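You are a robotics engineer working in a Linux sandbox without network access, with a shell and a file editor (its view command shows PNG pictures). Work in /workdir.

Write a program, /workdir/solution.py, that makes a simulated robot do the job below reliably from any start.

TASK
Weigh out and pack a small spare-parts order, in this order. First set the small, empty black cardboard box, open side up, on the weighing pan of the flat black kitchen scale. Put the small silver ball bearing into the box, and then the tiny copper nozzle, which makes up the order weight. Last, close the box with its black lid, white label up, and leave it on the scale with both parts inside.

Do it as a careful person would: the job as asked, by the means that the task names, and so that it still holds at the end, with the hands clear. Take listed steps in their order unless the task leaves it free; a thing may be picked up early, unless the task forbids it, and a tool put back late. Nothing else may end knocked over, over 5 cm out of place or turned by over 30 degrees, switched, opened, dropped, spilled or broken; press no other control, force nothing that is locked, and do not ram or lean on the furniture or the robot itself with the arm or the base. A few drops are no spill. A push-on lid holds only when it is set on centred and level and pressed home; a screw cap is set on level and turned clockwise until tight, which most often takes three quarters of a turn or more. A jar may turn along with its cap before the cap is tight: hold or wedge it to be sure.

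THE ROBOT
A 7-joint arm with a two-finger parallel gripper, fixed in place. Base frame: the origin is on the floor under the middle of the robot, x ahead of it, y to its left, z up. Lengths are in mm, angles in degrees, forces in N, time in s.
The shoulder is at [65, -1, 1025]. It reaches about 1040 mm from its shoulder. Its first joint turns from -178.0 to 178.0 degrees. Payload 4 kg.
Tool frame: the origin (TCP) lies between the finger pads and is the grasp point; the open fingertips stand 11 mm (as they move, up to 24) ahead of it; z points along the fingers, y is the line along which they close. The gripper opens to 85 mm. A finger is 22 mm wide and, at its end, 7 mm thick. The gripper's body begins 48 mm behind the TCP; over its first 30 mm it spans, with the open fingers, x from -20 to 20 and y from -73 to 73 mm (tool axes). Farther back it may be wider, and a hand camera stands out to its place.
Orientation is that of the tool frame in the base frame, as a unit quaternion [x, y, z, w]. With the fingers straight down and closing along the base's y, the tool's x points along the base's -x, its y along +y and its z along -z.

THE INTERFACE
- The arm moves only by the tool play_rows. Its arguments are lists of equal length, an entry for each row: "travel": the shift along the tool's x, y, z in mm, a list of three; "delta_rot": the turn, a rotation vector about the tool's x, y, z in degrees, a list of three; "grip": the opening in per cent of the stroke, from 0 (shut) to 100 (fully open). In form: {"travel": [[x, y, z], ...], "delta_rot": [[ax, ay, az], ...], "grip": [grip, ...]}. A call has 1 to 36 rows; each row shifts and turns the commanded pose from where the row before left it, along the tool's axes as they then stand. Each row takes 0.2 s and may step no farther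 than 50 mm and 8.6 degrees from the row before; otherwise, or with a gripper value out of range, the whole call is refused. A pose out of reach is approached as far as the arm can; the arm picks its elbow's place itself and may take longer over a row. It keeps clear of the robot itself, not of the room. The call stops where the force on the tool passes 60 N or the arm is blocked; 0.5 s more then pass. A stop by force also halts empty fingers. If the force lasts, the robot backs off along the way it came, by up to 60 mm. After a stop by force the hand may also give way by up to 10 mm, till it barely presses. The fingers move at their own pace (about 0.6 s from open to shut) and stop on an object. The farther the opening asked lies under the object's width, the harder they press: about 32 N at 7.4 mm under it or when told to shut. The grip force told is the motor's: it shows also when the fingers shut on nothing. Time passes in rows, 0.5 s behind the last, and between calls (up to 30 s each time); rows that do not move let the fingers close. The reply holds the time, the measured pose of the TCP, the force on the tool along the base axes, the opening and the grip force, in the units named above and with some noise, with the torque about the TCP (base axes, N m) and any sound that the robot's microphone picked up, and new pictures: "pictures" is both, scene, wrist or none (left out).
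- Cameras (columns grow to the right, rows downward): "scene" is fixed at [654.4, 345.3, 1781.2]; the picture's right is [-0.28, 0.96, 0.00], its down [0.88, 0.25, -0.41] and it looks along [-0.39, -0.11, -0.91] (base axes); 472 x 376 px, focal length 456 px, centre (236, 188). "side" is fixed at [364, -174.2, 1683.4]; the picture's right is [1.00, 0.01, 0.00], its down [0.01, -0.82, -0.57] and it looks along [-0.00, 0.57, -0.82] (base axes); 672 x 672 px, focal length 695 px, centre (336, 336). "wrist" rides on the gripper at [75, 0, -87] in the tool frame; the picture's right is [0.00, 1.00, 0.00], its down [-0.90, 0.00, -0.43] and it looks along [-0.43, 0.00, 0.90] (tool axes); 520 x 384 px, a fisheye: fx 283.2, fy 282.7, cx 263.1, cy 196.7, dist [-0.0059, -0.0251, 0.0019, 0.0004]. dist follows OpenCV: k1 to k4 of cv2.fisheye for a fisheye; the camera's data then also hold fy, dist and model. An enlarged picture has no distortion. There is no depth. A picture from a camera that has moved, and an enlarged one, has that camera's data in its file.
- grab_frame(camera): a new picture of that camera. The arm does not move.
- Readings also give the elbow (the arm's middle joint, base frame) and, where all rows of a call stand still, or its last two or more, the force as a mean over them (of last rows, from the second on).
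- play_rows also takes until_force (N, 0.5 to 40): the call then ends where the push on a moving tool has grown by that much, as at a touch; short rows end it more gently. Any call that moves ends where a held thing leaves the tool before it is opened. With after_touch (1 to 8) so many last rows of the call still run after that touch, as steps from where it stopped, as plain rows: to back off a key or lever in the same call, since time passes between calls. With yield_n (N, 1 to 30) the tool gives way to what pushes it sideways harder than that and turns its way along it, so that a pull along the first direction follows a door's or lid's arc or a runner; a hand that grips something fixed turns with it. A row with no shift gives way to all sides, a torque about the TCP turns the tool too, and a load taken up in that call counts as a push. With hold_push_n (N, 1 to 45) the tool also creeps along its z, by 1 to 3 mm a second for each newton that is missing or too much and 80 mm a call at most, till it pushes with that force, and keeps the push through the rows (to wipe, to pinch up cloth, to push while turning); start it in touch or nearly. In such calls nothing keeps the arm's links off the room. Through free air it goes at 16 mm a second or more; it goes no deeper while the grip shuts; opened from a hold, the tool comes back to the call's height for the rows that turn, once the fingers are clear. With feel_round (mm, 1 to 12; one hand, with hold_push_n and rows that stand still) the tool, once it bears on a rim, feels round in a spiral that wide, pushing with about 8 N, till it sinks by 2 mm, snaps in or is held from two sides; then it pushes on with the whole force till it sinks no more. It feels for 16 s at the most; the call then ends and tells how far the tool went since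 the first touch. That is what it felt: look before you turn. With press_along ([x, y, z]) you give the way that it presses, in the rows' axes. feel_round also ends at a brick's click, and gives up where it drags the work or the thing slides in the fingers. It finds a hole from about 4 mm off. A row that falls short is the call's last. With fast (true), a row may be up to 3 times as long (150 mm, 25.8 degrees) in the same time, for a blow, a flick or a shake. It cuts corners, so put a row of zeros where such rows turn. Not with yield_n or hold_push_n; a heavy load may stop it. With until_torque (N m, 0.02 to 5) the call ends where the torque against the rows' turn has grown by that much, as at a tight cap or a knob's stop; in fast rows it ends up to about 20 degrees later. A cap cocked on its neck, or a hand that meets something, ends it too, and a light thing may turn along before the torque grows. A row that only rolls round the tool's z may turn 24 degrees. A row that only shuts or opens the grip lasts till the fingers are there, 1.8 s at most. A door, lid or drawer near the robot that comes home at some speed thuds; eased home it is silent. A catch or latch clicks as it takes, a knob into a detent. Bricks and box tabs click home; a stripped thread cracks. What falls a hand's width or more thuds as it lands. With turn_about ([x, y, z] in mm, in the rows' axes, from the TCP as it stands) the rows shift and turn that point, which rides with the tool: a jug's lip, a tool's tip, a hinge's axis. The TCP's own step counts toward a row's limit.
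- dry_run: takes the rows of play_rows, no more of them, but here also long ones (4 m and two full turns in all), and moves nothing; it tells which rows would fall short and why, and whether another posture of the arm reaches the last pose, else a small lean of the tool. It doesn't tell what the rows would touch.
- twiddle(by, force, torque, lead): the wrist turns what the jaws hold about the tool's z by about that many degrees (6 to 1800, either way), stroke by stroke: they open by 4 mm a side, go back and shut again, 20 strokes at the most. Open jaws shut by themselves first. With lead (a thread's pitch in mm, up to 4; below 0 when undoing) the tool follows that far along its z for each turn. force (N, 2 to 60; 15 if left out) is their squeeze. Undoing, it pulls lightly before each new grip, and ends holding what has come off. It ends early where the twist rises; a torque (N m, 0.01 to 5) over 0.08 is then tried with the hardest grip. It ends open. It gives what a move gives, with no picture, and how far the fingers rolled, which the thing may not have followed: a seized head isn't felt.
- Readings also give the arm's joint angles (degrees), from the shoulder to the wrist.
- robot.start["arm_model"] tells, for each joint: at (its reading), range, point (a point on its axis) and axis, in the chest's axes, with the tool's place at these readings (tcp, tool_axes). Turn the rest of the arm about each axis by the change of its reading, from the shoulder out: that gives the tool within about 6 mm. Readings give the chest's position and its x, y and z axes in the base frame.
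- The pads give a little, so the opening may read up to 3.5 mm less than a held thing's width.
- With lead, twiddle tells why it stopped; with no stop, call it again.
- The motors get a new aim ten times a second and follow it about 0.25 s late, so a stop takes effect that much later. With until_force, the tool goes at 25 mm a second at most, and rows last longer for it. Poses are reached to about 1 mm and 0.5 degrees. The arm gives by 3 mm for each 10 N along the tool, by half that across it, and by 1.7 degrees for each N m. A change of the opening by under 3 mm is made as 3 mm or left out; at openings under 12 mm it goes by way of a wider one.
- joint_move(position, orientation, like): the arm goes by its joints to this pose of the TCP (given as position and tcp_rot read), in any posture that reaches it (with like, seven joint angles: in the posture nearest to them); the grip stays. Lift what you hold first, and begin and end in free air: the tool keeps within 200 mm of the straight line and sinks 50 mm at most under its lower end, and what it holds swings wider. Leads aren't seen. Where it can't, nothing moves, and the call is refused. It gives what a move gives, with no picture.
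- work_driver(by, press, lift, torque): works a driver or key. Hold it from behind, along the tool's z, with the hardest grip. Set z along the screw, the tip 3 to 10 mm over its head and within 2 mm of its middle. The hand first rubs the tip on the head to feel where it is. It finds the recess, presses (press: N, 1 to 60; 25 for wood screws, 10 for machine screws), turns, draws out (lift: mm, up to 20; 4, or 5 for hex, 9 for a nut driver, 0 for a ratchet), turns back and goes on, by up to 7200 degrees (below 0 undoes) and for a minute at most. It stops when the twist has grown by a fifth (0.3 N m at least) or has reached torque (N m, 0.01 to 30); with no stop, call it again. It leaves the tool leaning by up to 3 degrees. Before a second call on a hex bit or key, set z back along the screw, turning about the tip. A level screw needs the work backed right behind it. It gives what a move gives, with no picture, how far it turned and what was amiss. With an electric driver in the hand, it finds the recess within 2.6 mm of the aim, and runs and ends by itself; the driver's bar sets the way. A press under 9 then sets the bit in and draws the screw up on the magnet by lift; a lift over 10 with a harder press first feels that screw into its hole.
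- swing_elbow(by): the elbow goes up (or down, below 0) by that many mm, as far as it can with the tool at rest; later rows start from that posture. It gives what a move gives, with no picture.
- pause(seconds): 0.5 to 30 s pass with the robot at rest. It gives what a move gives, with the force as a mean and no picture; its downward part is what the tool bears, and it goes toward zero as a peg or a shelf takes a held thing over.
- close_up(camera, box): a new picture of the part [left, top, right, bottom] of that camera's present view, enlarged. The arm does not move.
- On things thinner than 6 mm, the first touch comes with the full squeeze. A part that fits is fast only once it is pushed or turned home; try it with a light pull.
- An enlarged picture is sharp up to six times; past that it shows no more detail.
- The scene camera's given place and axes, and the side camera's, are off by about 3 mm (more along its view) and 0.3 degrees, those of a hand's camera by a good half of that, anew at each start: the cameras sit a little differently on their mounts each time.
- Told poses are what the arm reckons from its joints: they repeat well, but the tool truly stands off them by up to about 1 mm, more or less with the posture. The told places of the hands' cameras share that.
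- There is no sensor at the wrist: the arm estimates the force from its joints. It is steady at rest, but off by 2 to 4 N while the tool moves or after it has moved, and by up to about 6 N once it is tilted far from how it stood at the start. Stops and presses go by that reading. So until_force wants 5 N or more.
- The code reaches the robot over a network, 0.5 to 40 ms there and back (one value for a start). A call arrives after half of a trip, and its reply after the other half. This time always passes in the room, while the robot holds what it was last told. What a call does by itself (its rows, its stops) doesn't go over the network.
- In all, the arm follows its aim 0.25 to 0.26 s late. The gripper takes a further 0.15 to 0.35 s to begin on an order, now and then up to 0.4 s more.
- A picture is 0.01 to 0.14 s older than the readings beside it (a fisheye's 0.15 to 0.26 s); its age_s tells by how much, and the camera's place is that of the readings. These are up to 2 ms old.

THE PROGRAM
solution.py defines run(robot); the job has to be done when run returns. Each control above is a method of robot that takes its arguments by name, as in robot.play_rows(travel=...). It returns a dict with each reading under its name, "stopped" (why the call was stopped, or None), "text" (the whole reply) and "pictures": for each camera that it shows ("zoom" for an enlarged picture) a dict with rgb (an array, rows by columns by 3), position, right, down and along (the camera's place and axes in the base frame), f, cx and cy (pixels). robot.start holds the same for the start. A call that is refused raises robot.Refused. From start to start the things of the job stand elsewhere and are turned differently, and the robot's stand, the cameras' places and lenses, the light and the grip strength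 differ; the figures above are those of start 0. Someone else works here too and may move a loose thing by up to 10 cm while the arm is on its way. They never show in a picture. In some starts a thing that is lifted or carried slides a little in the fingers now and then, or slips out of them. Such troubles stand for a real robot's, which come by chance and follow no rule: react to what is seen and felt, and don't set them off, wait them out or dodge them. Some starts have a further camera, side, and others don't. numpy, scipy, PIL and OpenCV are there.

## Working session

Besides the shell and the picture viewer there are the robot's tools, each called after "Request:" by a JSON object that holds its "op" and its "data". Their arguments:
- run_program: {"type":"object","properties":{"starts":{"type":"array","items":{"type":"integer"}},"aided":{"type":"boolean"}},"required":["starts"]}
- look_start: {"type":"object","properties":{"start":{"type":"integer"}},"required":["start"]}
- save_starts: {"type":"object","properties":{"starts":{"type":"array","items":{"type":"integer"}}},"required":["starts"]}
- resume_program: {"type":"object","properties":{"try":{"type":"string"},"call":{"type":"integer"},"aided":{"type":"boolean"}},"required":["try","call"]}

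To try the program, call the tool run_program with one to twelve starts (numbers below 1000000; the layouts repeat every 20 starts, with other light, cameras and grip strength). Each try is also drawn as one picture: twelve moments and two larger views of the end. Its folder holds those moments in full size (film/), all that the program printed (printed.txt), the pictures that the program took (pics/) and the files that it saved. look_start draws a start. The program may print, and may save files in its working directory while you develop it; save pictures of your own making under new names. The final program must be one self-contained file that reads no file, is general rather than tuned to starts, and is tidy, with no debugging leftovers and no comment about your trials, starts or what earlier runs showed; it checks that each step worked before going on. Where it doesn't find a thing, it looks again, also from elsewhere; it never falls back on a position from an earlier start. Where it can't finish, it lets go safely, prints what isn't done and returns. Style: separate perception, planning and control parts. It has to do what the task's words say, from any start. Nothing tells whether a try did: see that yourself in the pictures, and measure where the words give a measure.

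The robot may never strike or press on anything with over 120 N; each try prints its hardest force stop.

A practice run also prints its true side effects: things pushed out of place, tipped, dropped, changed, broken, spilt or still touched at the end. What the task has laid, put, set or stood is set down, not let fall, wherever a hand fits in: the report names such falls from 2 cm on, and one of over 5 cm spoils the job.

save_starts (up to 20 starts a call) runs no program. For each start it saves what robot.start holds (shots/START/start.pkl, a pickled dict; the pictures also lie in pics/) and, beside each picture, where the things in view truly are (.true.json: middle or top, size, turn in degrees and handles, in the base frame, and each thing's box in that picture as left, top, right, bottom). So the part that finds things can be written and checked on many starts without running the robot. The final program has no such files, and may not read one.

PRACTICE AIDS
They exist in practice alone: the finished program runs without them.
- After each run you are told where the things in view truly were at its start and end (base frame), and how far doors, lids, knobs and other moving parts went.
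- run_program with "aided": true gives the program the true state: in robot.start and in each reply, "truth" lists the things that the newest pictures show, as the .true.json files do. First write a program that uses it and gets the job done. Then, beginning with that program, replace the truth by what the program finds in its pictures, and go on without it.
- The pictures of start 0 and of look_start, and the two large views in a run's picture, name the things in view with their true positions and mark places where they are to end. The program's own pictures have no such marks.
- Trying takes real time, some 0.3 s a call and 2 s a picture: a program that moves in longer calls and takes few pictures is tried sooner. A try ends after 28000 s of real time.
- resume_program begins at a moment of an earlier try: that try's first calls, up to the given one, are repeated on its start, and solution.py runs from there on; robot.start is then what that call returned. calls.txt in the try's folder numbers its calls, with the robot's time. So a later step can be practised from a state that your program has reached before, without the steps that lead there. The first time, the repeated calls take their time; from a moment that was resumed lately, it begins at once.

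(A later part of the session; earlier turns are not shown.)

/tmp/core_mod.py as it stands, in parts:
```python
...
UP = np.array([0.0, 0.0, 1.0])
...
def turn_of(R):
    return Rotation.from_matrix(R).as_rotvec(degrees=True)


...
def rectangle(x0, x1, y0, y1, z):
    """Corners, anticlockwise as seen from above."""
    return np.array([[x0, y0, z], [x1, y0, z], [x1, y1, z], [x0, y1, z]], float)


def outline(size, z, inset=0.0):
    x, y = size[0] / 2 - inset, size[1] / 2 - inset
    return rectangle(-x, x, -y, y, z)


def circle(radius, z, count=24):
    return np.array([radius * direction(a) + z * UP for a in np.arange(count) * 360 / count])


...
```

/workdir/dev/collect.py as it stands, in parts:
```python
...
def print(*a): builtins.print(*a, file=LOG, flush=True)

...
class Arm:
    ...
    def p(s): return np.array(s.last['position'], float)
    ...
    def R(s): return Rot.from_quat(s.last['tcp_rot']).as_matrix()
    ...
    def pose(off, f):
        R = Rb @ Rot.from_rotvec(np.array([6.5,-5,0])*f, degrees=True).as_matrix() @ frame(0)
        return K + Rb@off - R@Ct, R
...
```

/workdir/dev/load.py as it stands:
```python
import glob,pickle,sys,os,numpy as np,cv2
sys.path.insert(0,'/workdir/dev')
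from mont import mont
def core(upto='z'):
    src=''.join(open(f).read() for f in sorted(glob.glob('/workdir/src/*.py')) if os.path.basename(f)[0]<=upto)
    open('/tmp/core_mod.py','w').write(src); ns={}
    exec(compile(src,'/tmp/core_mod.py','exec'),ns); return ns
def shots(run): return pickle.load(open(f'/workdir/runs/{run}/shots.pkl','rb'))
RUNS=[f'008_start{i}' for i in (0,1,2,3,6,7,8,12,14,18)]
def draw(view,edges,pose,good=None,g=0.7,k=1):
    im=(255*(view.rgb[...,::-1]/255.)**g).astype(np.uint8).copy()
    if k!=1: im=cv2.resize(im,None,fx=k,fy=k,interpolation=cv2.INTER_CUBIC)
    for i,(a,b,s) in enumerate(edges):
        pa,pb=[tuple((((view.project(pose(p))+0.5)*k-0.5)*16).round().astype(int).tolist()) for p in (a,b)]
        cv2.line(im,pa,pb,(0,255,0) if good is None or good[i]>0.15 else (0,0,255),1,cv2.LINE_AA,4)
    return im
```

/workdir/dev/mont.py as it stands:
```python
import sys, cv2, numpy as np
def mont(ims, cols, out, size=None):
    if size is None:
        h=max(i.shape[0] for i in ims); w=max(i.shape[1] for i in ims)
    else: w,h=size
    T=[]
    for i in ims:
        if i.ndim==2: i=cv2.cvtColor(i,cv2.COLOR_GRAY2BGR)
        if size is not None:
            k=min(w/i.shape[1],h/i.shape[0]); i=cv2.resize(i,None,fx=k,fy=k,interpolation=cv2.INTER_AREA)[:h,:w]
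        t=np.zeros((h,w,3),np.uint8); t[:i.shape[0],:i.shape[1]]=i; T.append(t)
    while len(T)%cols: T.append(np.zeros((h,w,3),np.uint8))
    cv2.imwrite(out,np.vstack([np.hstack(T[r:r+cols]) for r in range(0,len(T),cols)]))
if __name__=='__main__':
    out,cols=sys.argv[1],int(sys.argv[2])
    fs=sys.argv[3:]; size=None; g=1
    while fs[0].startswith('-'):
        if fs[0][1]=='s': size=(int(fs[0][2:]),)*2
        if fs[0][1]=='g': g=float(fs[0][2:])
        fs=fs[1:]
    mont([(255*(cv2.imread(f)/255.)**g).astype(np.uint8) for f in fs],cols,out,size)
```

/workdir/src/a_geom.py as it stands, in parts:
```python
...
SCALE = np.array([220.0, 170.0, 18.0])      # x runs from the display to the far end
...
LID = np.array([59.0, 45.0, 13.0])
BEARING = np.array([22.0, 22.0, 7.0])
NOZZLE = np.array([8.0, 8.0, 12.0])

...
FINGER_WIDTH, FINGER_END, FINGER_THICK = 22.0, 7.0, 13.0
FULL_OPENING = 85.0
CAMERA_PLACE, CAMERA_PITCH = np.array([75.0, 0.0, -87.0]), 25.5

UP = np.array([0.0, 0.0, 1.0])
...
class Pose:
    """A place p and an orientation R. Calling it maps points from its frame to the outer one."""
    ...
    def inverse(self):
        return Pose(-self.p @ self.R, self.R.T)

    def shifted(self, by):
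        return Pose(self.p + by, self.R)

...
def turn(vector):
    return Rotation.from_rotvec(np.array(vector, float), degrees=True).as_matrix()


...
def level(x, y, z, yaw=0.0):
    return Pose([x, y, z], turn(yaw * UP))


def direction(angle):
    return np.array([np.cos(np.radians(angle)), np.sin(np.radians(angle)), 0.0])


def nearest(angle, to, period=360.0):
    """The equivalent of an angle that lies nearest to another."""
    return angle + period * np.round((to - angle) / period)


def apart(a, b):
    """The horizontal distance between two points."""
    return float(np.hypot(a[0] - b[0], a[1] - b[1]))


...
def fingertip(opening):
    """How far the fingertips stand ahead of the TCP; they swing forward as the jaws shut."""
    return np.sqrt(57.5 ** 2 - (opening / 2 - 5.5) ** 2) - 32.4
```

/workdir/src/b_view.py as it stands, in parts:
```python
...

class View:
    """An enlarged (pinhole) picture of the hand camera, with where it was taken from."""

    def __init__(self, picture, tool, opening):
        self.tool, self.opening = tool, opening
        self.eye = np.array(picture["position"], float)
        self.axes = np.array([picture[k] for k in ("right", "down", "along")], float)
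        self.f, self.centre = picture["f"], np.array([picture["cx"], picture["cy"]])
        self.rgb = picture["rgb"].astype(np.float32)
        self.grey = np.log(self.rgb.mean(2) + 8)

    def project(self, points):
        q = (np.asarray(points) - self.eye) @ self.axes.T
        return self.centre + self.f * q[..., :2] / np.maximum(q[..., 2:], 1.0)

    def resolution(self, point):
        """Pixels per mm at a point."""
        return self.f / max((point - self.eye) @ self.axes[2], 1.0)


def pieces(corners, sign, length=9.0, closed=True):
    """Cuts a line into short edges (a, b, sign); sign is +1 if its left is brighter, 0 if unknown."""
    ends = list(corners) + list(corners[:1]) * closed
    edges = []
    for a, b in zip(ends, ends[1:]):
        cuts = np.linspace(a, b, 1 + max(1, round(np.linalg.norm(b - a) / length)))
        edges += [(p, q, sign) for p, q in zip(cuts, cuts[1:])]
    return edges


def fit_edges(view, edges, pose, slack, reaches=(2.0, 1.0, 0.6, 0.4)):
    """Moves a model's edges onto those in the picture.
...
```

```bash
cd /workdir && python3 - <<'E'
import re
s=open('src/a_geom.py').read()
s=s.replace('''CAMERA_PLACE, CAMERA_PITCH = np.array([75.0, 0.0, -87.0]), 25.5
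''','''CAMERA_PLACE, CAMERA_PITCH = np.array([75.0, 0.0, -87.0]), 25.5
''')
s+='''

MOUNT = Pose(CAMERA_PLACE, turn([0, -CAMERA_PITCH, 0]) @ turn([0, 0, 90]))
'''
open('src/a_geom.py','w').write(s)
s=open('src/b_view.py').read()
a=s.index('class View'); b=s.index('def pieces')
s=s[:a]+'''class View:
    """An enlarged (pinhole) picture of the hand camera, with the tool's pose and opening."""

    def __init__(self, picture, tool, opening, mount):
        self.tool, self.opening, self.camera = tool, opening, tool @ mount
        self.f, self.centre = picture["f"], np.array([picture["cx"], picture["cy"]])
        self.rgb = picture["rgb"].astype(np.float32)
        self.grey = np.log(self.rgb.mean(2) + 8)
        red, green, blue = cv2.split(np.log(cv2.GaussianBlur(self.rgb, (0, 0), 0.8) + 8))
        self.warm, self.red = red - blue, red - green

    def project(self, points):
        q = self.camera.inverse()(points)
        return self.centre + self.f * q[..., :2] / np.maximum(q[..., 2:], 1.0)

    def resolution(self, point):
        """Pixels per mm at a point."""
        return self.f / max(self.camera.inverse()(point)[2], 1.0)

    def on_plane(self, layer, plane, half, k):
        """A layer of the picture laid onto a plane, k pixels per mm; NaN where it is unseen."""
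        n = round(half * k)
        seen = self.camera.inverse() @ plane
        lens = np.array([[self.f, 0, self.centre[0]], [0, self.f, self.centre[1]], [0, 0, 1]])
        H = lens @ np.column_stack([seen.R[:, :2] / k, seen([-n / k, -n / k, 0])])
        return cv2.warpPerspective(layer, H, (2 * n + 1,) * 2, borderValue=np.nan,
                                   flags=cv2.INTER_LINEAR | cv2.WARP_INVERSE_MAP)


'''+s[b:]
s+='''

def calibrate_mount(pictures):
    """Finds the camera's true place on the hand from the outline of the fully open fingers."""
    blend = dict(pictures[0], rgb=np.mean([picture["rgb"] for picture in pictures], axis=0))
    tip, side, edges = fingertip(FULL_OPENING), FINGER_WIDTH / 2, []
    for sign in (1, -1):
        y = sign * FULL_OPENING / 2
        edges += pieces(np.array([[side - 5, y, tip], [5 - side, y, tip]]), -sign, 4, False)
        edges += pieces(np.array([[-side, y, tip - 6], [-side, y, tip - 22]]), -sign, 4, False)
    view = View(blend, Pose(), FULL_OPENING, MOUNT)
    fingers, steps = fit_edges(view, edges, Pose(), [3, 3, 3, 0, 0, 0])
    return MOUNT.shifted(-fingers.p) if np.mean(steps > 0.3) > 0.8 else MOUNT
'''
open('src/b_view.py','w').write(s)
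E
cat >> dev/load.py <<'E'
def views(ns,run):
    S=shots(run); m=ns['calibrate_mount']([s['pic'] for s in S if s['tag']=='survey'])
    for s in S: s['v']=ns['View'](s['pic'],ns['Pose'](s['p'],s['R']),s['w'],m)
    return S,m
def true(ns,s,name):
    t=s['truth'][name]; yaw=t['yaw']+(90 if 'scale' in name else 0)
    return ns['level'](*t['centre'][:2],t['foot_top_z'][0],yaw)
np.set_printoptions(precision=2,suppress=True,linewidth=200)
E
cat > dev/t_geo.py <<'E'
from load import *
ns=core(); globals().update(ns)
print(MOUNT.R.T)
ims=[]
def show(v,P,half,k,g=0.6):
    im=np.dstack([v.on_plane(v.rgb[...,c].copy(),P,half,k) for c in (2,1,0)]); im=(255*(np.nan_to_num(im)/255)**g).astype(np.uint8)[::-1].copy()
    n=im.shape[0]//2; st=10 if half>50 else 5
    for i in range(-int(half//st),int(half//st)+1):
        c=int(round(n+i*st*k)); L=14 if i%2==0 else 7
        cv2.line(im,(c,n-L),(c,n+L),(0,0,255)); cv2.line(im,(n-L,c),(n+L,c),(0,0,255))
    return im
for r in RUNS:
    S,m=views(ns,r); print(r,m.p-MOUNT.p)
    if r[9:] in('0',):
        T={s['tag']:s for s in S}
        for tag,name,z,half in (('lid_look','nozzle box lid',13,33),('box_look','nozzle box',15,33),('pan_empty','nozzle box',15,33),('brg_look','ball bearing',7,15),('pan_wide','kitchen scale',18,125),('noz_look','copper nozzle',8,12)):
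            s=T[tag]; ims.append(show(s['v'],true(ns,s,name).shifted([0,0,z]),half,330/half))
mont(ims,3,'v/a.png')
E
python3 dev/t_geo.py
```

```text
[[ 0.    1.    0.  ]
 [-0.9   0.   -0.43]
 [-0.43  0.    0.9 ]]
008_start0 [-0.64 -0.39  1.24]
008_start1 [-1.85  0.28 -1.04]
008_start2 [ 0.1   0.17 -2.64]
008_start3 [-1.98 -0.1   0.54]
008_start6 [ 1.11 -0.33  0.46]
008_start7 [0.34 0.43 1.36]
008_start8 [-1.31  0.87  1.78]
008_start12 [ 0.68  0.28 -0.22]
008_start14 [-1.29 -0.51  0.89]
008_start18 [ 1.13 -0.99 -0.42]
```

View /workdir/v/a.png

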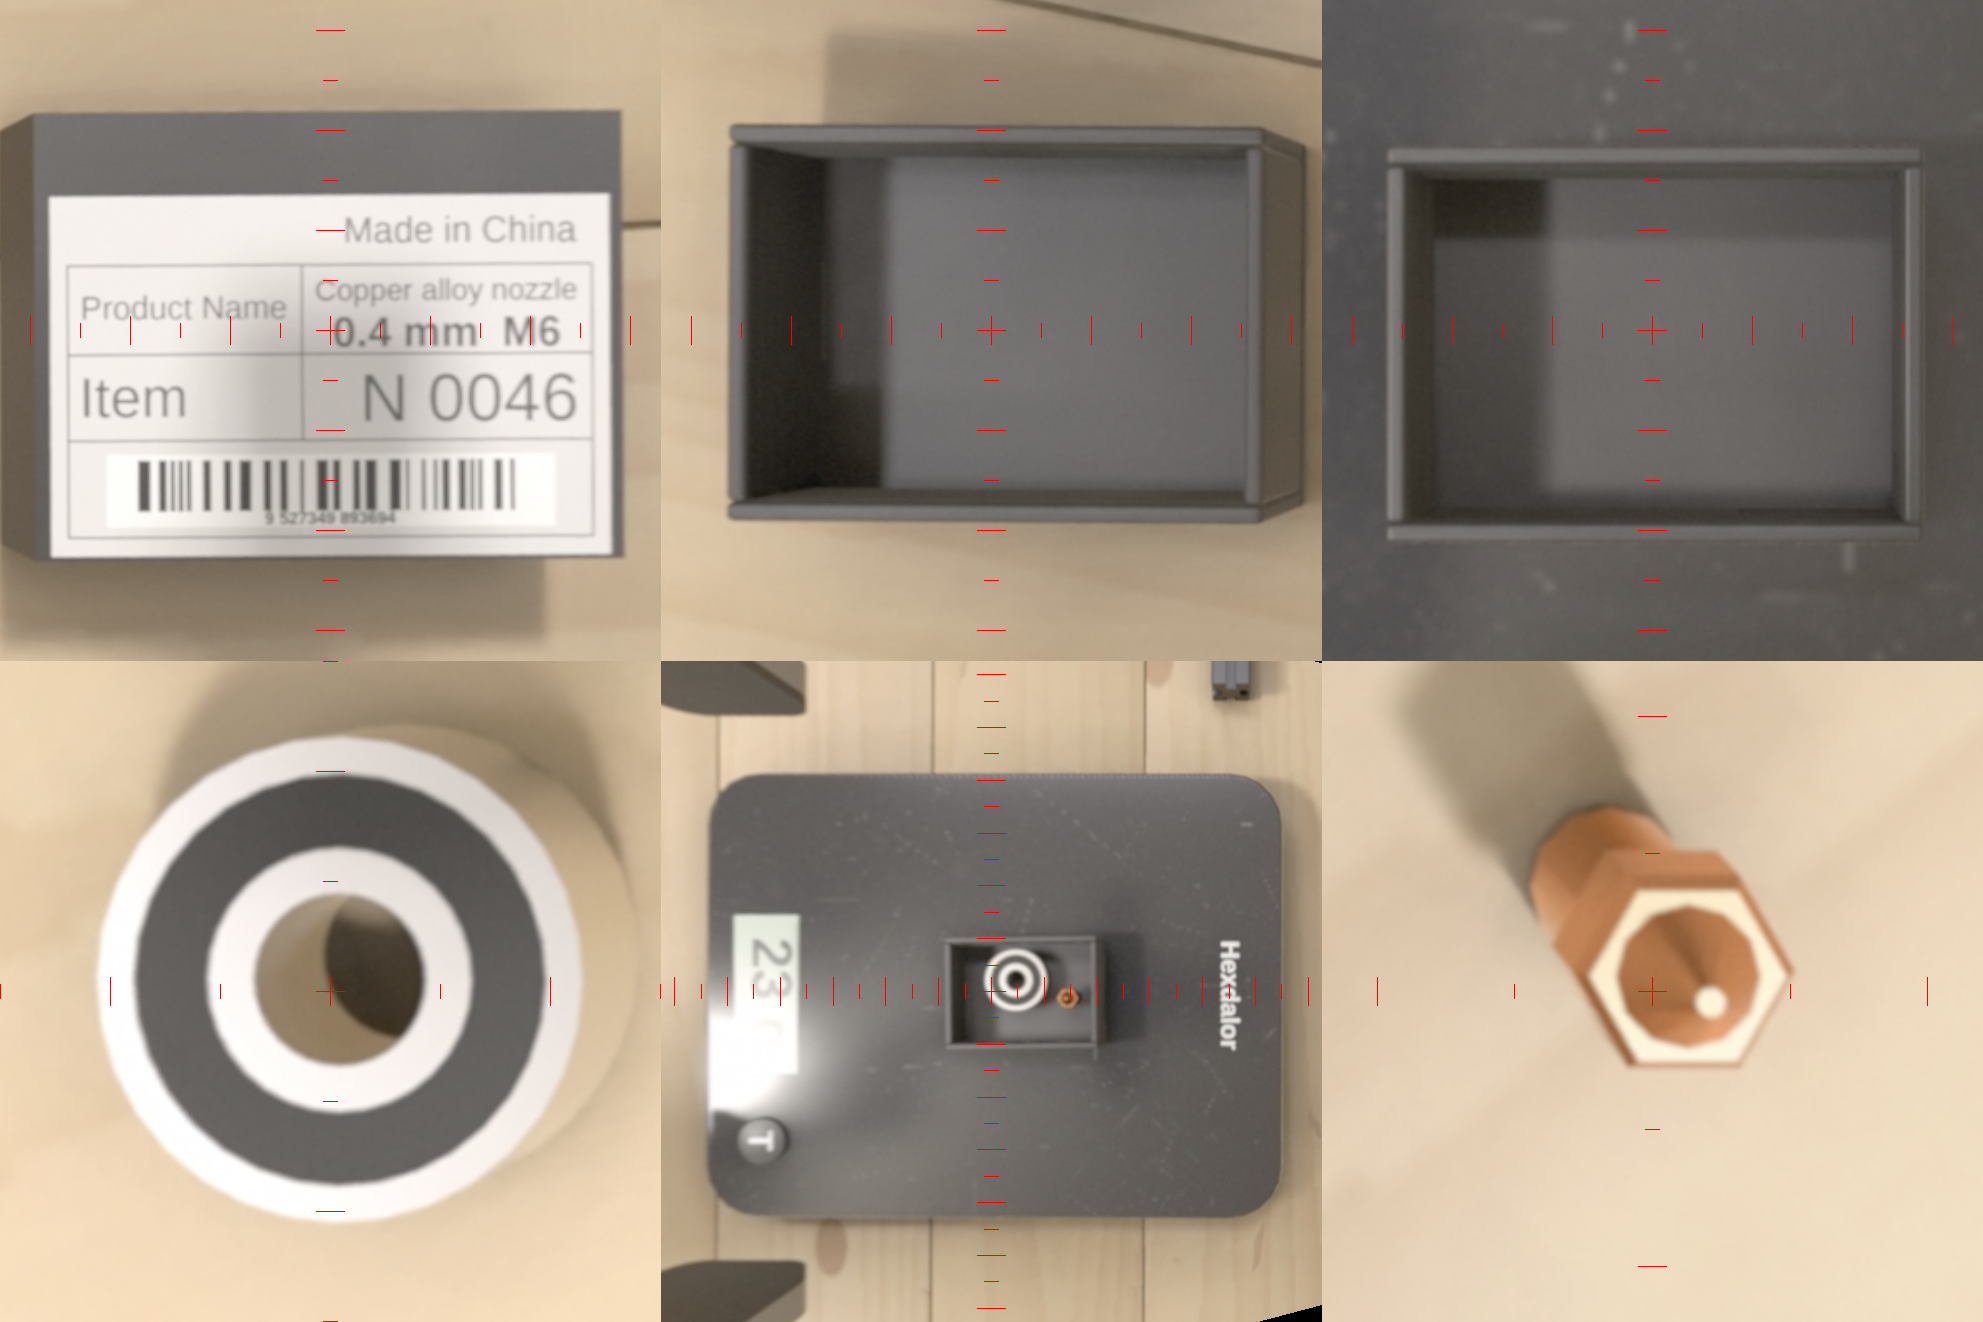

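```bash
cd /workdir && cat > dev/t_geo2.py <<'E'
from load import *
ns=core(); globals().update(ns)
acc={}
def prof(key,v,P,half=34):
    g=np.sqrt(np.exp(v.on_plane(v.grey,P,half,20))); n=half*20
    acc.setdefault(key+' x',[]).append(abs(np.gradient(np.nanmean(g[n-150:n+150],0))))
    acc.setdefault(key+' y',[]).append(abs(np.gradient(np.nanmean(g[:,n-300:n+300],1))))
lab=pieces(rectangle(-28,28,-22,14,13),1)
box=pieces(outline([53.4,39.5],15),0)+pieces(outline([53.4,39.5],15,1.6),0)
for r in RUNS:
    S,m=views(ns,r)
    for s in S:
        v=s['v']
        if s['tag'] in('lid_look','lid_pre'):
            G=true(ns,s,'nozzle box lid')
            P,g=fit_edges(v,lab,G,[5,5,0,0,0,5]); 
            if (g>.5).mean()>.8 and G.p[2]==880: 
                prof('lid',v,P.shifted(13*UP)); P6,g=fit_edges(v,lab,G,[5,5,5,5,5,5]); D=G.inverse()@P6; print(r,s['tag'],D.p,turn_of(D.R),(g>.5).mean().round(2))
        if s['tag'] in('pan_empty','pan_brg','pan_both','pan_both_lid','box_look'):
            G=true(ns,s,'nozzle box')
            P,g=fit_edges(v,box,G,[5,5,0,0,0,5],(1,.6,.4)); 
            if (g>.15).mean()>.6 and s['truth']['nozzle box']['tilt']==0: prof('box'+s['tag'][:3],v,P.shifted(15*UP))
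for k,a in acc.items():
    m=np.nanmean(a,0); x=(np.arange(len(m))-680)/20
    pk=[i for i in range(1,len(m)-1) if m[i]==np.nanmax(m[max(0,i-6):i+7]) and m[i]>0.2*np.nanmax(m) and abs(x[i])>12]
    print(k,len(a),[(float(x[i]),round(float(m[i]),2)) for i in pk])
E
python3 dev/t_geo2.py 2>&1 | grep -v Warn
```

```text
  acc.setdefault(key+' x',[]).append(abs(np.gradient(np.nanmean(g[n-150:n+150],0))))
  acc.setdefault(key+' y',[]).append(abs(np.gradient(np.nanmean(g[:,n-300:n+300],1))))
008_start0 lid_look [-0.3  -0.48  0.49] [-0.01  0.12  0.34] 1.0
008_start0 lid_pre [-0.39 -0.41  0.11] [0.01 0.01 0.35] 1.0
008_start1 lid_look [ 0.24  0.17 -0.25] [ 0.23 -0.24 -0.57] 1.0
008_start1 lid_pre [ 0.1   0.14 -0.1 ] [ 0.12 -0.23 -0.56] 1.0
008_start2 lid_look [ 0.43 -0.51 -0.31] [ 0.02 -0.11  0.01] 1.0
008_start6 lid_look [-0.51  0.48 -0.11] [-0.03 -0.1  -0.27] 1.0
008_start6 lid_pre [-0.08  0.25 -0.64] [ 0.06 -0.04 -0.33] 1.0
008_start7 lid_look [-1.27 -0.23 -0.38] [ 0.03  0.19 -0.02] 1.0
008_start7 lid_pre [-1.   -0.47 -0.82] [ 0.07  0.21 -0.17] 1.0
008_start8 lid_look [-0.71  0.63 -0.42] [0.07 0.13 0.2 ] 1.0
008_start8 lid_pre [-0.61  0.63  0.17] [0.02 0.13 0.17] 1.0
008_start12 lid_look [ 0.4   0.18 -0.82] [0.07 0.04 0.53] 1.0
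008_start14 lid_look [ 1.09 -0.5  -0.69] [-0.08  0.   -0.17] 1.0
008_start14 lid_pre [ 0.94 -0.39 -0.43] [-0.18 -0.04 -0.14] 1.0
008_start18 lid_look [ 0.11 -0.81 -0.5 ] [-0.26 -0.17 -0.25] 1.0
008_start18 lid_pre [ 0.03 -0.84 -0.99] [-0.25 -0.02 -0.24] 1.0
boxbox x 10 [(-31.25, 0.11), (-26.6, 0.4), (-25.3, 0.23), (25.3, 0.19), (26.65, 0.31), (30.75, 0.1)]
boxbox y 10 [(-19.8, 0.55), (-18.2, 0.37), (16.7, 0.12), (18.25, 0.36), (19.85, 0.34)]
boxpan x 37 [(-26.7, 0.23), (-25.15, 0.28), (-23.55, 0.06), (23.65, 0.07), (25.15, 0.29), (26.8, 0.18)]
boxpan y 37 [(-19.75, 0.19), (-18.2, 0.2), (-16.5, 0.07), (16.45, 0.08), (17.35, 0.06), (18.15, 0.22), (19.75, 0.19)]
lid x 16 [(-27.9, 0.81), (-26.35, 0.41), (-24.6, 0.22), (13.9, 0.24), (14.5, 0.23), (20.3, 0.22), (26.05, 0.53), (27.95, 1.01), (29.45, 0.24)]
lid y 16 [(-21.95, 0.95), (-19.95, 0.56), (-18.8, 0.21), (-17.45, 0.42), (-12.4, 0.53), (13.95, 0.96), (22.4, 0.22)]
```

```bash
cd /workdir && python3 - <<'E'
s=open('src/a_geom.py').read()
a=s.index('SCALE = '); b=s.index('BEARING = ')
s=s[:a]+'''SCALE = np.array([216.0, 168.0, 18.0])      # x runs from the display to the far end
DISPLAY = (-98.0, -73.0, -30.0, 30.0)       # x from, x to, y from, y to
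PAN_MIDDLE, PAN = np.array([18.0, 0.0, 18.0]), np.array([140.0, 146.0])
BOX, WALL, FLOOR = np.array([53.5, 39.5, 15.0]), 1.55, 2.0
LID, LID_WALL = np.array([58.8, 44.8, 13.0]), 2.0
LABEL = (-28.0, 28.0, -22.0, 14.0)          # on the lid's top, with the barcode towards -y
'''+s[b:]
s=s.replace('''BEARING = np.array([22.0, 22.0, 7.0])
''','''BEARING, BORE, SEAL = np.array([22.0, 22.0, 7.0]), 4.0, (6.1, 9.3)      # radii: bore, dark seal
''')
open('src/a_geom.py','w').write(s)
E
cat > src/c_find.py <<'E'


Bench = namedtuple("Bench", "z warm red")           # its height and its wood's colour
Sighting = namedtuple("Sighting", "score pose")


def measure_bench(views):
    """The wood's colour, and the height at which the wood looks alike in overlapping views."""
    grey, warm, red = (np.array([getattr(v, name) for v in views]) for name in ("grey", "warm", "red"))
    light = grey > np.percentile(grey, 60)
    bench = Bench(None, np.median(warm[light]), np.median(red[light]))
    grains = []
    for view in views:
        grain = cv2.GaussianBlur(view.grey, (0, 0), 1.2) - cv2.GaussianBlur(view.grey, (0, 0), 5)
        wood = cv2.erode(np.uint8(neutral(view, bench) < 0.5), np.ones((9, 9), np.uint8))
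        grains.append(np.tanh(grain / 0.03) * wood)
    x, y, top = np.mean([view.camera.p for view in views], axis=0)

    def likeness(z):
        laid = np.nan_to_num([v.on_plane(g, level(x, y, z), 450, 0.5) for v, g in zip(views, grains)])
        return (laid.sum(0) ** 2).sum() / (laid ** 2).sum()

    z = max(np.arange(top - 600, top - 250, 4.0), key=likeness)
    return bench._replace(z=max(z + np.arange(-4, 4.1, 0.25), key=likeness))


def neutral(view, bench):
    """0 on bare wood, 1 on black, white or steel things and on the hand itself."""
    dark = np.percentile(view.grey, 90) - 1.3 - view.grey
    return np.clip(np.maximum((bench.warm - view.warm - 0.04) / 0.16, dark / 0.2), 0, 1).astype(np.float32)


def distinct(sightings, gap, count=4):
    """The best sightings that are not one and the same."""
    kept = []
    for one in sorted(sightings, key=lambda s: -s.score):
        if len(kept) < count and all(apart(one.pose.p, other.pose.p) > gap for other in kept):
            kept.append(one)
    return kept


def peaks(scores, plane, k, gap, count=3):
    """The highest places of a map that is centred on a plane's origin."""
    scores, r, found = np.nan_to_num(scores, nan=-9), round(gap * k), []
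    for _ in range(count):
        row, column = np.unravel_index(np.argmax(scores), scores.shape)
        place = (np.array([column, row]) - len(scores) // 2) / k
        found.append(Sighting(float(scores[row, column]), plane @ level(*place, 0)))
        scores[max(0, row - r):row + r + 1, max(0, column - r):column + r + 1] = -9
    return found


def sweep(view, layers, size, pattern, support, half, k, yaws):
    """Scores a pattern at every place and yaw within half of the support's origin.

    The pattern gets, for each layer, a function that gives the layer's mean over a
    rectangle (x from, x to, y from, y to) on the thing's top; unseen parts count as 0.
    """
    n, margin = round(half * k), round((size[0] / 2 + 20) * k)
    blur = max(0.3, 0.4 * view.resolution(support.p) / k)
    layers = [cv2.GaussianBlur(layer, (0, 0), blur) for layer in layers]

    def means(layer, top):
        sums = cv2.integral(np.nan_to_num(view.on_plane(layer, top, (n + margin) / k, k)), sdepth=cv2.CV_64F)

        def mean(*bounds):
            x0, x1, y0, y1 = (margin + int(np.floor(bound * k + 1)) for bound in bounds)
            strip = sums[y1:y1 + 2 * n + 1] - sums[y0:y0 + 2 * n + 1]
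            return (strip[:, x1:x1 + 2 * n + 1] - strip[:, x0:x0 + 2 * n + 1]) / ((x1 - x0) * (y1 - y0))
        return mean

    found = []
    for yaw in yaws:
        top = support @ level(0, 0, size[2], yaw)
        scores = pattern(*[means(layer, top) for layer in layers])
        found += peaks(scores, support @ level(0, 0, 0, yaw), k, size[1] / 2)
    return distinct(found, size[1] / 2)


def bands(x0, x1, y0, y1, start, end, trim=0.0):
    """The four strips that lie from start to end outside a rectangle's sides; +y comes last."""
    return [(x0 - end, x0 - start, y0 + trim, y1 - trim), (x1 + start, x1 + end, y0 + trim, y1 - trim),
            (x0 + trim, x1 - trim, y0 - end, y0 - start), (x0 + trim, x1 - trim, y1 + start, y1 + end)]


def bounds_of(size):
    return -size[0] / 2, size[0] / 2, -size[1] / 2, size[1] / 2


def spot_scale(view, bench, support, half):
    """A large slab that is not wood, with a bright, greenish display near one end."""
    def pattern(slab, grey, red):
        inside = [slab(*band) for band in bands(*bounds_of(SCALE), -14, -2, 20)]
        outside = [slab(*band) for band in bands(*bounds_of(SCALE), 2, 14, 20)]
        steps = np.sort(np.subtract(inside, outside) / 2, axis=0)
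        around = bands(*DISPLAY, 2, 8)
        lit = grey(*DISPLAY) - np.mean([grey(*band) for band in around], axis=0)
        green = np.mean([red(*band) for band in around], axis=0) - red(*DISPLAY)
        display = np.clip(lit / 0.6, 0, 1) / 2 + np.clip(green / 0.08, 0, 1) / 2
        return (steps.mean(0) + steps[1] + display) / 3
    layers = [2 * neutral(view, bench) - 1, view.grey, view.red]
    return sweep(view, layers, SCALE, pattern, support, half, 0.4, range(0, 360, 5))


def spot_box(view, bench, support, half):
    """A black patch of the box's size with wood round it."""
    def pattern(black):
        inside = np.min([black(*band) for band in bands(*bounds_of(BOX), -14, -2, 2)], axis=0)
        outside = np.sort([black(*band) for band in bands(*bounds_of(BOX), 5, 12)], axis=0)
        return inside - (outside.mean(0) + outside[2]) / 2
    black = np.clip((np.percentile(view.grey, 90) - 0.5 - view.grey) / 0.4, 0, 1).astype(np.float32)
    return sweep(view, [black], BOX, pattern, support.shifted(-BOX[2] / 2 * UP), half, 0.6, range(0, 180, 15))


def spot_rim(view, bench, support, half, yaws=range(0, 180, 3)):
    """The two edges of the box's rim on all four sides; this works on the black pan too."""
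    def pattern(shade):
        total = 0
        for part in (-1, 1):
            x, y = np.sort([2 * part, (BOX[0] / 2 - 3) * part]), np.sort([2 * part, (BOX[1] / 2 - 3) * part])
            inner, rim, outer = (
                np.array([shade(*band[:2], *y) for band in strips[:2]] + [shade(*x, *band[2:]) for band in strips[2:]])
                for strips in (bands(*bounds_of(BOX), *span) for span in ((-WALL - 1, -WALL), (-WALL, 0), (0, 1))))
            total = total + (np.tanh(abs(rim - inner) / 0.15) + np.tanh(abs(rim - outer) / 0.15)) / 4
        return (total.min(0) + total.mean(0)) / 2
    return sweep(view, [view.grey], BOX, pattern, support, half, 2.0, yaws)


def spot_lid(view, bench, support, half, yaws=range(0, 360, 6)):
    """A white label with a barcode along one side and a black strip along the other."""
    def pattern(blue):
        inside = [blue(*band) for band in bands(*LABEL, -2.5, 0, 3)]
        outside = [blue(*band) for band in bands(*LABEL, 0, 2.5, 3)]
        steps = np.clip(np.subtract(inside, outside) / 0.5, -1, 1)
        strip = blue(-25, 25, -30, -24) - blue(-25, 25, 15, 21)
        bars = [blue(-26, -20, *y) + blue(20, 26, *y) - 2 * blue(-18, 18, *y) for y in ((-17.5, -12.5), (4.5, 9.5))]
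        hand = np.clip(strip / 0.5, -1, 1) + np.clip((bars[0] - bars[1]) / 0.4, -1, 1)
        return 0.5 * steps.min(0) + 0.3 * steps.mean(0) + 0.1 * hand
    return sweep(view, [np.log(view.rgb[..., 2] + 8)], LID, pattern, support, half, 0.8, yaws)


def spot_bearing(view, bench, support, half):
    """Two bright steel rings with a dark seal between them."""
    k = 2.0
    grey = cv2.GaussianBlur(view.grey, (0, 0), max(0.3, 0.4 * view.resolution(support.p) / k))
    grey = view.on_plane(grey, support @ level(0, 0, BEARING[2]), half, k)
    unseen, grey = np.float32(np.isnan(grey)), np.nan_to_num(grey)
    radius = np.hypot(*np.mgrid[-12 * k:12 * k + 1, -12 * k:12 * k + 1]) / k
    face = (radius > BORE) & (radius < BEARING[0] / 2 - 0.3)
    weight = face / face.sum()
    rings = np.clip(abs(radius - np.mean(SEAL)) - np.ptp(SEAL) / 2, -0.7, 0.7)
    rings -= (rings * weight).sum()
    rings /= np.sqrt((rings ** 2 * weight).sum())
    spread = cv2.filter2D(grey ** 2, -1, weight) - cv2.filter2D(grey, -1, weight) ** 2
    scores = cv2.filter2D(grey, -1, rings * weight) / np.sqrt(spread.clip(0) + 0.1 ** 2)
    return peaks(np.where(cv2.filter2D(unseen, -1, weight) < 0.01, scores, 0), support, k, BEARING[0] / 2)


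def spot_nozzle(view, bench, support, half):
    """A small patch that is redder than the wood. Seen from above, a long one is lying along x."""
    k = 3.0
    red = cv2.GaussianBlur(view.red, (0, 0), max(0.3, 0.4 * view.resolution(support.p)))
    red = np.nan_to_num(view.on_plane(red, support @ level(0, 0, NOZZLE[2] / 2), half, k) - bench.red)
    disc = cv2.getStructuringElement(cv2.MORPH_ELLIPSE, (7, 7))
    mask = cv2.morphologyEx(np.uint8(red > 0.15), cv2.MORPH_CLOSE, disc)
    found = []
    for contour in cv2.findContours(mask, cv2.RETR_EXTERNAL, cv2.CHAIN_APPROX_SIMPLE)[0]:
        m = cv2.moments(cv2.convexHull(contour))
        if not 15 < m["m00"] / k ** 2 < 170:
            continue
        left, top, width, height = cv2.boundingRect(contour)
        redness = np.percentile(red[top:top + height, left:left + width], 80)
        place = (np.array([m["m10"], m["m01"]]) / m["m00"] - len(red) // 2) / k
        spreads, axes = np.linalg.eigh(np.array([[m["mu20"], m["mu11"]], [m["mu11"], m["mu02"]]]) / m["m00"])
        breadth, length = 4 * np.sqrt(spreads) / k
        score = min(redness / 0.35, 1) * min(breadth / 6, 1) * min(16 / length, 1) ** 2
        found.append(Sighting(score, support @ level(*place, 0, np.degrees(np.arctan2(axes[1, 1], axes[0, 1])))))
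    return distinct(found, NOZZLE[0])
E
cat > dev/t_find.py <<'E'
from load import *
import time
ns=core(); globals().update(ns)
NM={'scale':'kitchen scale','box':'nozzle box','rim':'nozzle box','lid':'nozzle box lid','bearing':'ball bearing','nozzle':'copper nozzle'}
which=sys.argv[1].split(',')
for r in RUNS:
    S,m=views(ns,r); V=[s['v'] for s in S if s['tag']=='survey']
    t=time.time(); B=measure_bench(V); out=f'{r[4:]} z{B.z:.2f} {time.time()-t:.1f}s'
    for k in which:
        t=time.time(); F=[]
        for v in V: F+=ns['spot_'+k](v,B,level(*(v.camera.p[:2]+100*direction(v.tool.yaw)[:2]),B.z),300)
        G=true(ns,S[5],NM[k]); F=distinct(F,60 if k=='scale' else 20,3)
        out+=f' | {k} {time.time()-t:.1f}s '+' '.join(f'{f.score:.2f}'+(f'*({apart(f.pose.p,G.p):.0f},{nearest(f.pose.yaw-G.yaw,0,180 if k=="box" else 360) if k in("scale","box","lid") else 0:.0f})' if apart(f.pose.p,G.p)<15 else '') for f in F)
    print(out)
E
python3 dev/t_find.py scale,box,lid,bearing,nozzle
```

```text
start0 z878.88 2.3s | scale 5.5s 0.98*(2,0) 0.45 0.40 | box 1.2s 0.98*(3,3) 0.85 0.82 | lid 12.6s 0.98*(2,0) 0.57 0.57 | bearing 1.6s 0.90*(2,0) 0.42 0.37 | nozzle 0.3s 0.95*(2,0)
start1 z879.14 1.6s | scale 5.2s 0.98*(1,0) 0.42 0.38 | box 1.0s 0.99*(4,4) 0.79 0.72 | lid 9.6s 1.00*(1,-2) 0.70 0.69 | bearing 1.5s 0.96*(1,0) 0.35 0.33 | nozzle 0.2s 1.00*(2,0) 0.60 0.37
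start2 z879.87 1.8s | scale 5.6s 0.99*(1,0) 0.42 0.40 | box 1.0s 0.98*(3,-6) 0.81 0.78 | lid 9.1s 1.00*(3,-2) 0.76 0.64 | bearing 1.5s 0.96*(2,0) 0.35 0.34 | nozzle 0.2s 1.00*(2,0)
start3 z879.44 2.1s | scale 5.5s 0.99*(2,0) 0.46 0.40 | box 1.0s 1.00*(2,-5) 0.82 0.78 | lid 9.1s 1.00*(1,3) 0.68 0.62 | bearing 1.4s 0.94*(0,0) 0.38 0.34 | nozzle 0.2s 0.99*(1,0) 0.38
start6 z878.16 1.8s | scale 5.2s 0.98*(2,0) 0.47 0.39 | box 1.0s 0.99*(1,-7) 0.85 0.83 | lid 8.9s 1.00*(0,-5) 0.61 0.58 | bearing 1.4s 0.96*(1,0) 0.36 0.35 | nozzle 0.2s 1.00*(1,0)
start7 z877.95 1.6s | scale 4.9s 0.98*(2,0) 0.43 0.40 | box 1.0s 0.95*(2,-2) 0.79 0.79 | lid 8.1s 1.00*(2,-7) 0.86 0.65 | bearing 1.4s 0.96*(1,0) 0.36 0.34 | nozzle 0.2s 1.00*(0,0)
start8 z878.62 1.8s | scale 5.2s 0.98*(1,0) 0.42 0.40 | box 0.9s 1.00*(1,2) 0.86 0.82 | lid 9.1s 1.00*(2,0) 0.63 0.62 | bearing 1.4s 0.96*(1,0) 0.42 0.37 | nozzle 0.2s 1.00*(0,0)
start12 z877.05 1.7s | scale 5.1s 0.97*(2,0) 0.40 0.38 | box 1.0s 0.98*(1,4) 0.77 0.73 | lid 8.6s 1.00*(0,1) 0.65 0.64 | bearing 1.4s 0.96*(1,0) 0.35 0.34 | nozzle 0.2s 1.00*(1,0) 0.39
start14 z879.68 1.8s | scale 5.3s 0.99*(4,0) 0.44 0.41 | box 1.0s 0.95*(2,3) 0.86 0.85 | lid 9.0s 1.00*(2,2) 0.68 0.59 | bearing 1.5s 0.94*(0,0) 0.37 0.37 | nozzle 0.2s 1.00*(2,0)
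start18 z878.56 1.6s | scale 5.7s 0.98*(4,0) 0.46 0.40 | box 1.0s 0.92*(6,5) 0.84 0.84 | lid 8.9s 1.00*(1,-2) 0.61 0.57 | bearing 1.5s 0.90*(3,0) 0.43 0.40 | nozzle 0.2s 0.97*(2,0)
```

```bash
cd /workdir && python3 - <<'E'
s=open('src/c_find.py').read()
a=s.index('def spot_box'); b=s.index('def spot_rim')
s=s[:a]+'''def spot_box(view, bench, support, half):
    """A black patch of the box's size with wood round it."""
    def pattern(black, wood):
        inside = np.min([black(*band) for band in bands(*bounds_of(BOX), -14, -2, 2)], axis=0)
        outside = np.sort([wood(*band) for band in bands(*bounds_of(BOX), 4, 11)], axis=0)
        return inside * (outside.mean(0) + outside[1]) / 2
    black = np.clip((np.percentile(view.grey, 90) - 0.4 - view.grey) / 0.4, 0, 1).astype(np.float32)
    layers = [black, 1 - neutral(view, bench)]
    return sweep(view, layers, BOX * [1, 1, 0.5], pattern, support, half, 0.6, range(0, 180, 15))


'''+s[b:]
s=s.replace('''        steps = np.clip(np.subtract(inside, outside) / 0.5, -1, 1)''','''        steps = np.tanh(np.subtract(inside, outside) / 0.4)''')
s=s.replace('''        hand = np.clip(strip / 0.5, -1, 1) + np.clip((bars[0] - bars[1]) / 0.4, -1, 1)
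        return 0.5 * steps.min(0) + 0.3 * steps.mean(0) + 0.1 * hand''','''        way_round = np.tanh(strip / 0.5) + np.tanh((bars[0] - bars[1]) / 0.4)
        return 0.5 * steps.min(0) + 0.3 * steps.mean(0) + 0.1 * way_round''')
s=s.replace("yaws=range(0, 360, 6)","yaws=range(0, 360, 8)").replace("support, half, 0.8, yaws)","support, half, 0.6, yaws)")
s+='''

def fit_box(view, guess, slack=(3, 3, 0, 0, 0, 4)):
    edges = pieces(outline(BOX, BOX[2]), 0) + pieces(outline(BOX, BOX[2], WALL), 0)
    pose, steps = fit_edges(view, edges, guess, slack, (0.7, 0.5, 0.4))
    return Sighting(np.mean(steps > 0.15), pose)


def fit_lid(view, guess, slack=(4, 4, 4, 4, 4, 6)):
    pose, steps = fit_edges(view, pieces(rectangle(*LABEL, LID[2]), 1), guess, slack, (4, 3, 2, 1, 0.6, 0.4))
    return Sighting(np.mean(steps > 0.8), pose)


def fit_bearing(view, guess, slack=(3, 3, 3, 8, 8, 0)):
    edges = pieces(circle(SEAL[0], BEARING[2]), 1) + pieces(circle(SEAL[1], BEARING[2]), -1)
    pose, steps = fit_edges(view, edges, guess, slack, (1.5, 1, 0.6, 0.4))
    return Sighting(np.mean(steps > 0.5), pose)
'''
open('src/c_find.py','w').write(s)
E
python3 dev/t_find.py box,lid
cat > dev/t_close.py <<'E'
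from load import *
import time
ns=core(); globals().update(ns)
NM={'scale':'kitchen scale','box':'nozzle box','rim':'nozzle box','lid':'nozzle box lid','bearing':'ball bearing','nozzle':'copper nozzle'}
k=sys.argv[1]; tags=sys.argv[2].split(',')
fit={'rim':fit_box,'lid':fit_lid,'bearing':fit_bearing}.get(k)
for r in RUNS:
    S,m=views(ns,r); V=[s['v'] for s in S if s['tag']=='survey']
    B=measure_bench(V)._replace(z=880); out=r[9:]
    for s in S:
        if s['tag'] not in tags or NM[k] not in s['seen']: continue
        G=true(ns,s,NM[k]); v=s['v']; half=110 if 'wide' in s['tag'] else 15
        F=ns['spot_'+k](v,B,level(G.p[0]+3,G.p[1]-2,G.p[2]),half)
        if not F: out+=f" |{s['tag'][4:]} NONE"; continue
        f=F[0]; out+=f" |{s['tag'][4:]} {f.score:.2f}/{F[1].score if len(F)>1 else 0:.2f} {apart(f.pose.p,G.p):.1f}"
        if k=='scale': out+=f' y{nearest(f.pose.yaw-G.yaw,0):.0f}'
        if fit:
            f=fit(v,f.pose); out+=f" f{f.score:.2f} {apart(f.pose.p,G.p):.1f}"+(f" z{f.pose.p[2]-G.p[2]:.1f} t{f.pose.tilt:.0f}" if k!='rim' else '')+(f" y{nearest(f.pose.yaw-G.yaw,0,180 if k=='rim' else 360):.1f}" if k!='bearing' else '')
    print(out)
E
python3 dev/t_close.py rim box_wide,box_look,box_pre,pan_wide;  python3 dev/t_close.py rim pan_empty,pan_empty_brg,pan_brg_noz,pan_both_lid
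```

```text
start0 z878.88 2.4s | box 1.5s 1.00*(2,3) 0.79 0.76 | lid 6.4s 0.81*(1,-4) 0.64 0.61
start1 z879.14 2.0s | box 1.2s 0.98*(4,4) 0.71 0.67 | lid 4.0s 0.91*(2,0) 0.69 0.69
start2 z879.87 2.0s | box 1.2s 0.99*(1,-6) 0.82 0.76 | lid 4.1s 0.90*(3,-2) 0.73 0.66
start3 z879.44 2.1s | box 1.4s 0.99*(2,-5) 0.87 0.74 | lid 4.6s 0.91*(2,-1) 0.71 0.70
start6 z878.16 1.9s | box 1.2s 0.96*(3,8) 0.78 0.74 | lid 4.1s 0.94*(0,-1) 0.65 0.63
start7 z877.95 1.7s | box 1.1s 1.00*(1,-2) 0.87 0.75 | lid 3.7s 0.95*(2,-7) 0.77 0.68
start8 z878.62 2.0s | box 1.2s 1.00*(1,2) 0.66 0.63 | lid 4.2s 0.95*(1,2) 0.67 0.66
start12 z877.05 1.6s | box 1.1s 1.00*(1,4) 0.86 0.73 | lid 3.7s 0.94*(2,1) 0.65 0.65
start14 z879.68 1.8s | box 1.3s 0.97*(1,3) 0.79 0.71 | lid 4.1s 0.89*(1,4) 0.62 0.61
start18 z878.56 1.6s | box 1.2s 0.98*(3,5) 0.76 0.76 | lid 4.1s 0.88*(3,-2) 0.61 0.61
0 |wide 0.75/0.65 11.6 f0.57 11.3 y-0.2 |look 0.79/0.34 1.5 f0.90 0.8 y-0.3 |pre 0.78/0.59 1.0 f0.70 1.2 y-0.3 |wide 0.89/0.65 2.7 f0.80 2.7 y-0.2
1 |wide 0.87/0.56 8.1 f0.47 8.2 y-0.3 |look 0.26/0.18 17.2 f0.23 17.0 y-38.1 |wide 0.81/0.60 7.5 f0.70 7.5 y0.5 |look 0.69/0.50 8.4 f0.20 8.2 y-52.8 |wide 0.82/0.57 1.0 f0.78 0.8 y-0.1 |look 0.84/0.40 0.4 f1.00 0.8 y-0.0 |pre 0.88/0.60 1.5 f0.53 0.7 y-2.2 |wide 0.98/0.55 1.2 f1.00 1.0 y-0.1
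2 |wide 0.85/0.68 1.8 f0.78 1.2 y-0.1 |look 0.94/0.43 1.0 f0.93 1.1 y-0.3 |pre 0.84/0.47 0.3 f0.90 1.3 y-0.3 |wide 0.98/0.57 1.7 f0.90 2.1 y-0.0
3 |wide 0.82/0.59 1.4 f0.88 1.2 y-0.1 |look 0.89/0.31 1.2 f1.00 0.3 y0.1 |pre 0.95/0.59 0.6 f0.88 1.3 y0.0 |wide 0.92/0.56 0.9 f0.80 1.3 y0.1
6 |wide 0.86/0.67 1.0 f0.90 0.5 y0.0 |look 0.62/0.26 20.8 f0.20 20.5 y43.8 |wide 0.93/0.67 1.4 f0.97 1.2 y-0.3 |look 0.93/0.48 1.1 f0.90 0.6 y-0.4 |pre 0.94/0.67 0.7 f1.00 0.6 y-0.4 |wide 0.97/0.65 0.9 f1.00 0.9 y0.3
7 |wide 0.85/0.40 1.2 f0.55 1.4 y3.1 |look 0.87/0.42 1.8 f1.00 1.3 y-0.4 |pre 0.89/0.55 0.5 f0.75 0.9 y-0.0 |wide 0.92/0.58 0.6 f1.00 0.3 y0.4
8 |wide 0.91/0.44 0.5 f0.88 0.0 y-0.2 |look 0.96/0.41 1.0 f0.90 0.9 y-1.0 |pre 0.98/0.60 0.4 f0.93 0.0 y-0.5 |wide 0.99/0.62 1.3 f1.00 0.8 y0.2
12 |wide 0.90/0.66 0.5 f0.95 0.3 y0.5 |look 0.93/0.47 0.7 f0.53 0.5 y2.6 |pre 0.92/0.49 1.7 f1.00 0.7 y0.5 |wide 0.94/0.54 0.8 f0.85 1.3 y0.4
14 |wide 0.87/0.50 2.2 f0.47 2.4 y5.3 |look 0.89/0.43 2.2 f0.40 2.2 y6.1 |pre 0.83/0.56 0.4 f0.97 0.2 y-0.0 |wide 0.99/0.68 1.1 f0.82 1.3 y0.2
18 |wide 0.89/0.52 2.2 f0.57 1.6 y0.1 |look 0.85/0.30 2.8 f0.90 2.3 y0.1 |pre 0.20/0.17 23.2 f0.25 23.0 y-57.6 |wide 0.87/0.53 2.8 f0.65 2.8 y0.4
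0 |empty 0.92/0.30 1.5 f1.00 1.4 y-0.0 |empty_brg 0.83/0.33 0.5 f0.70 0.9 y-0.1 |brg_noz 0.85/0.55 1.1 f0.95 1.3 y-0.2 |both_lid 0.80/0.55 1.3 f0.82 1.7 y-0.2
1 |empty 0.96/0.29 1.0 f1.00 0.9 y-0.2 |empty_brg 0.86/0.40 2.0 f0.90 1.2 y-0.2 |brg_noz 0.92/0.53 1.2 f1.00 1.2 y-0.0 |both_lid 0.92/0.59 1.4 f0.97 0.8 y-0.0
2 |empty 0.94/0.28 0.3 f0.55 0.4 y-0.2 |empty_brg 0.65/0.40 1.1 f0.85 0.9 y-0.2 |brg_noz 0.89/0.56 0.2 f0.95 0.4 y0.1 |both_lid 0.89/0.58 0.2 f0.97 0.3 y-0.1
3 |empty 0.96/0.30 0.3 f0.88 0.3 y0.1 |empty_brg 0.66/0.40 1.5 f0.75 2.1 y0.1 |brg_noz 0.93/0.56 0.9 f1.00 1.0 y0.2 |both_lid 0.94/0.52 1.2 f0.78 1.1 y0.0
6 |empty 0.88/0.40 1.2 f0.42 1.2 y5.1 |empty_brg 0.90/0.40 1.4 f0.38 1.4 y-2.9 |brg_noz 0.96/0.65 0.9 f1.00 0.9 y0.5 |both_lid 0.94/0.61 0.3 f0.47 0.5 y4.2
7 |empty 0.96/0.29 1.4 f0.65 1.5 y0.5 |empty_brg 0.68/0.38 1.2 f0.50 1.4 y-0.1 |brg_noz 0.95/0.57 0.5 f0.60 0.4 y0.5 |both_lid 0.94/0.53 0.6 f0.97 0.5 y0.5
8 |empty 0.98/0.30 1.1 f0.70 1.2 y-0.0 |empty_brg 0.77/0.36 0.3 f0.70 0.6 y0.2 |brg_noz 0.96/0.52 0.8 f1.00 0.7 y0.3 |both_lid 0.94/0.60 0.5 f1.00 0.6 y0.3
12 |empty 0.94/0.30 1.2 f0.57 1.1 y0.1 |empty_brg 0.20/0.16 16.2 f0.12 16.3 y-84.1 |brg_noz 0.87/0.41 9.0 f0.45 8.8 y0.3 |both_lid 0.85/0.46 0.2 f1.00 0.4 y0.3
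14 |empty 0.97/0.34 1.3 f0.57 1.4 y0.1 |empty_brg 0.79/0.33 1.4 f0.88 0.9 y0.1 |brg_noz 0.90/0.56 1.0 f0.75 1.0 y0.1 |both_lid 0.91/0.58 1.3 f0.80 1.6 y0.2
18 |empty 0.95/0.38 1.2 f1.00 1.2 y0.2 |empty_brg 0.45/0.30 9.4 f0.17 9.7 y-13.0 |brg_noz 0.92/0.44 0.6 f1.00 0.7 y0.1 |both_lid 0.68/0.46 12.8 f0.15 12.6 y72.4
```

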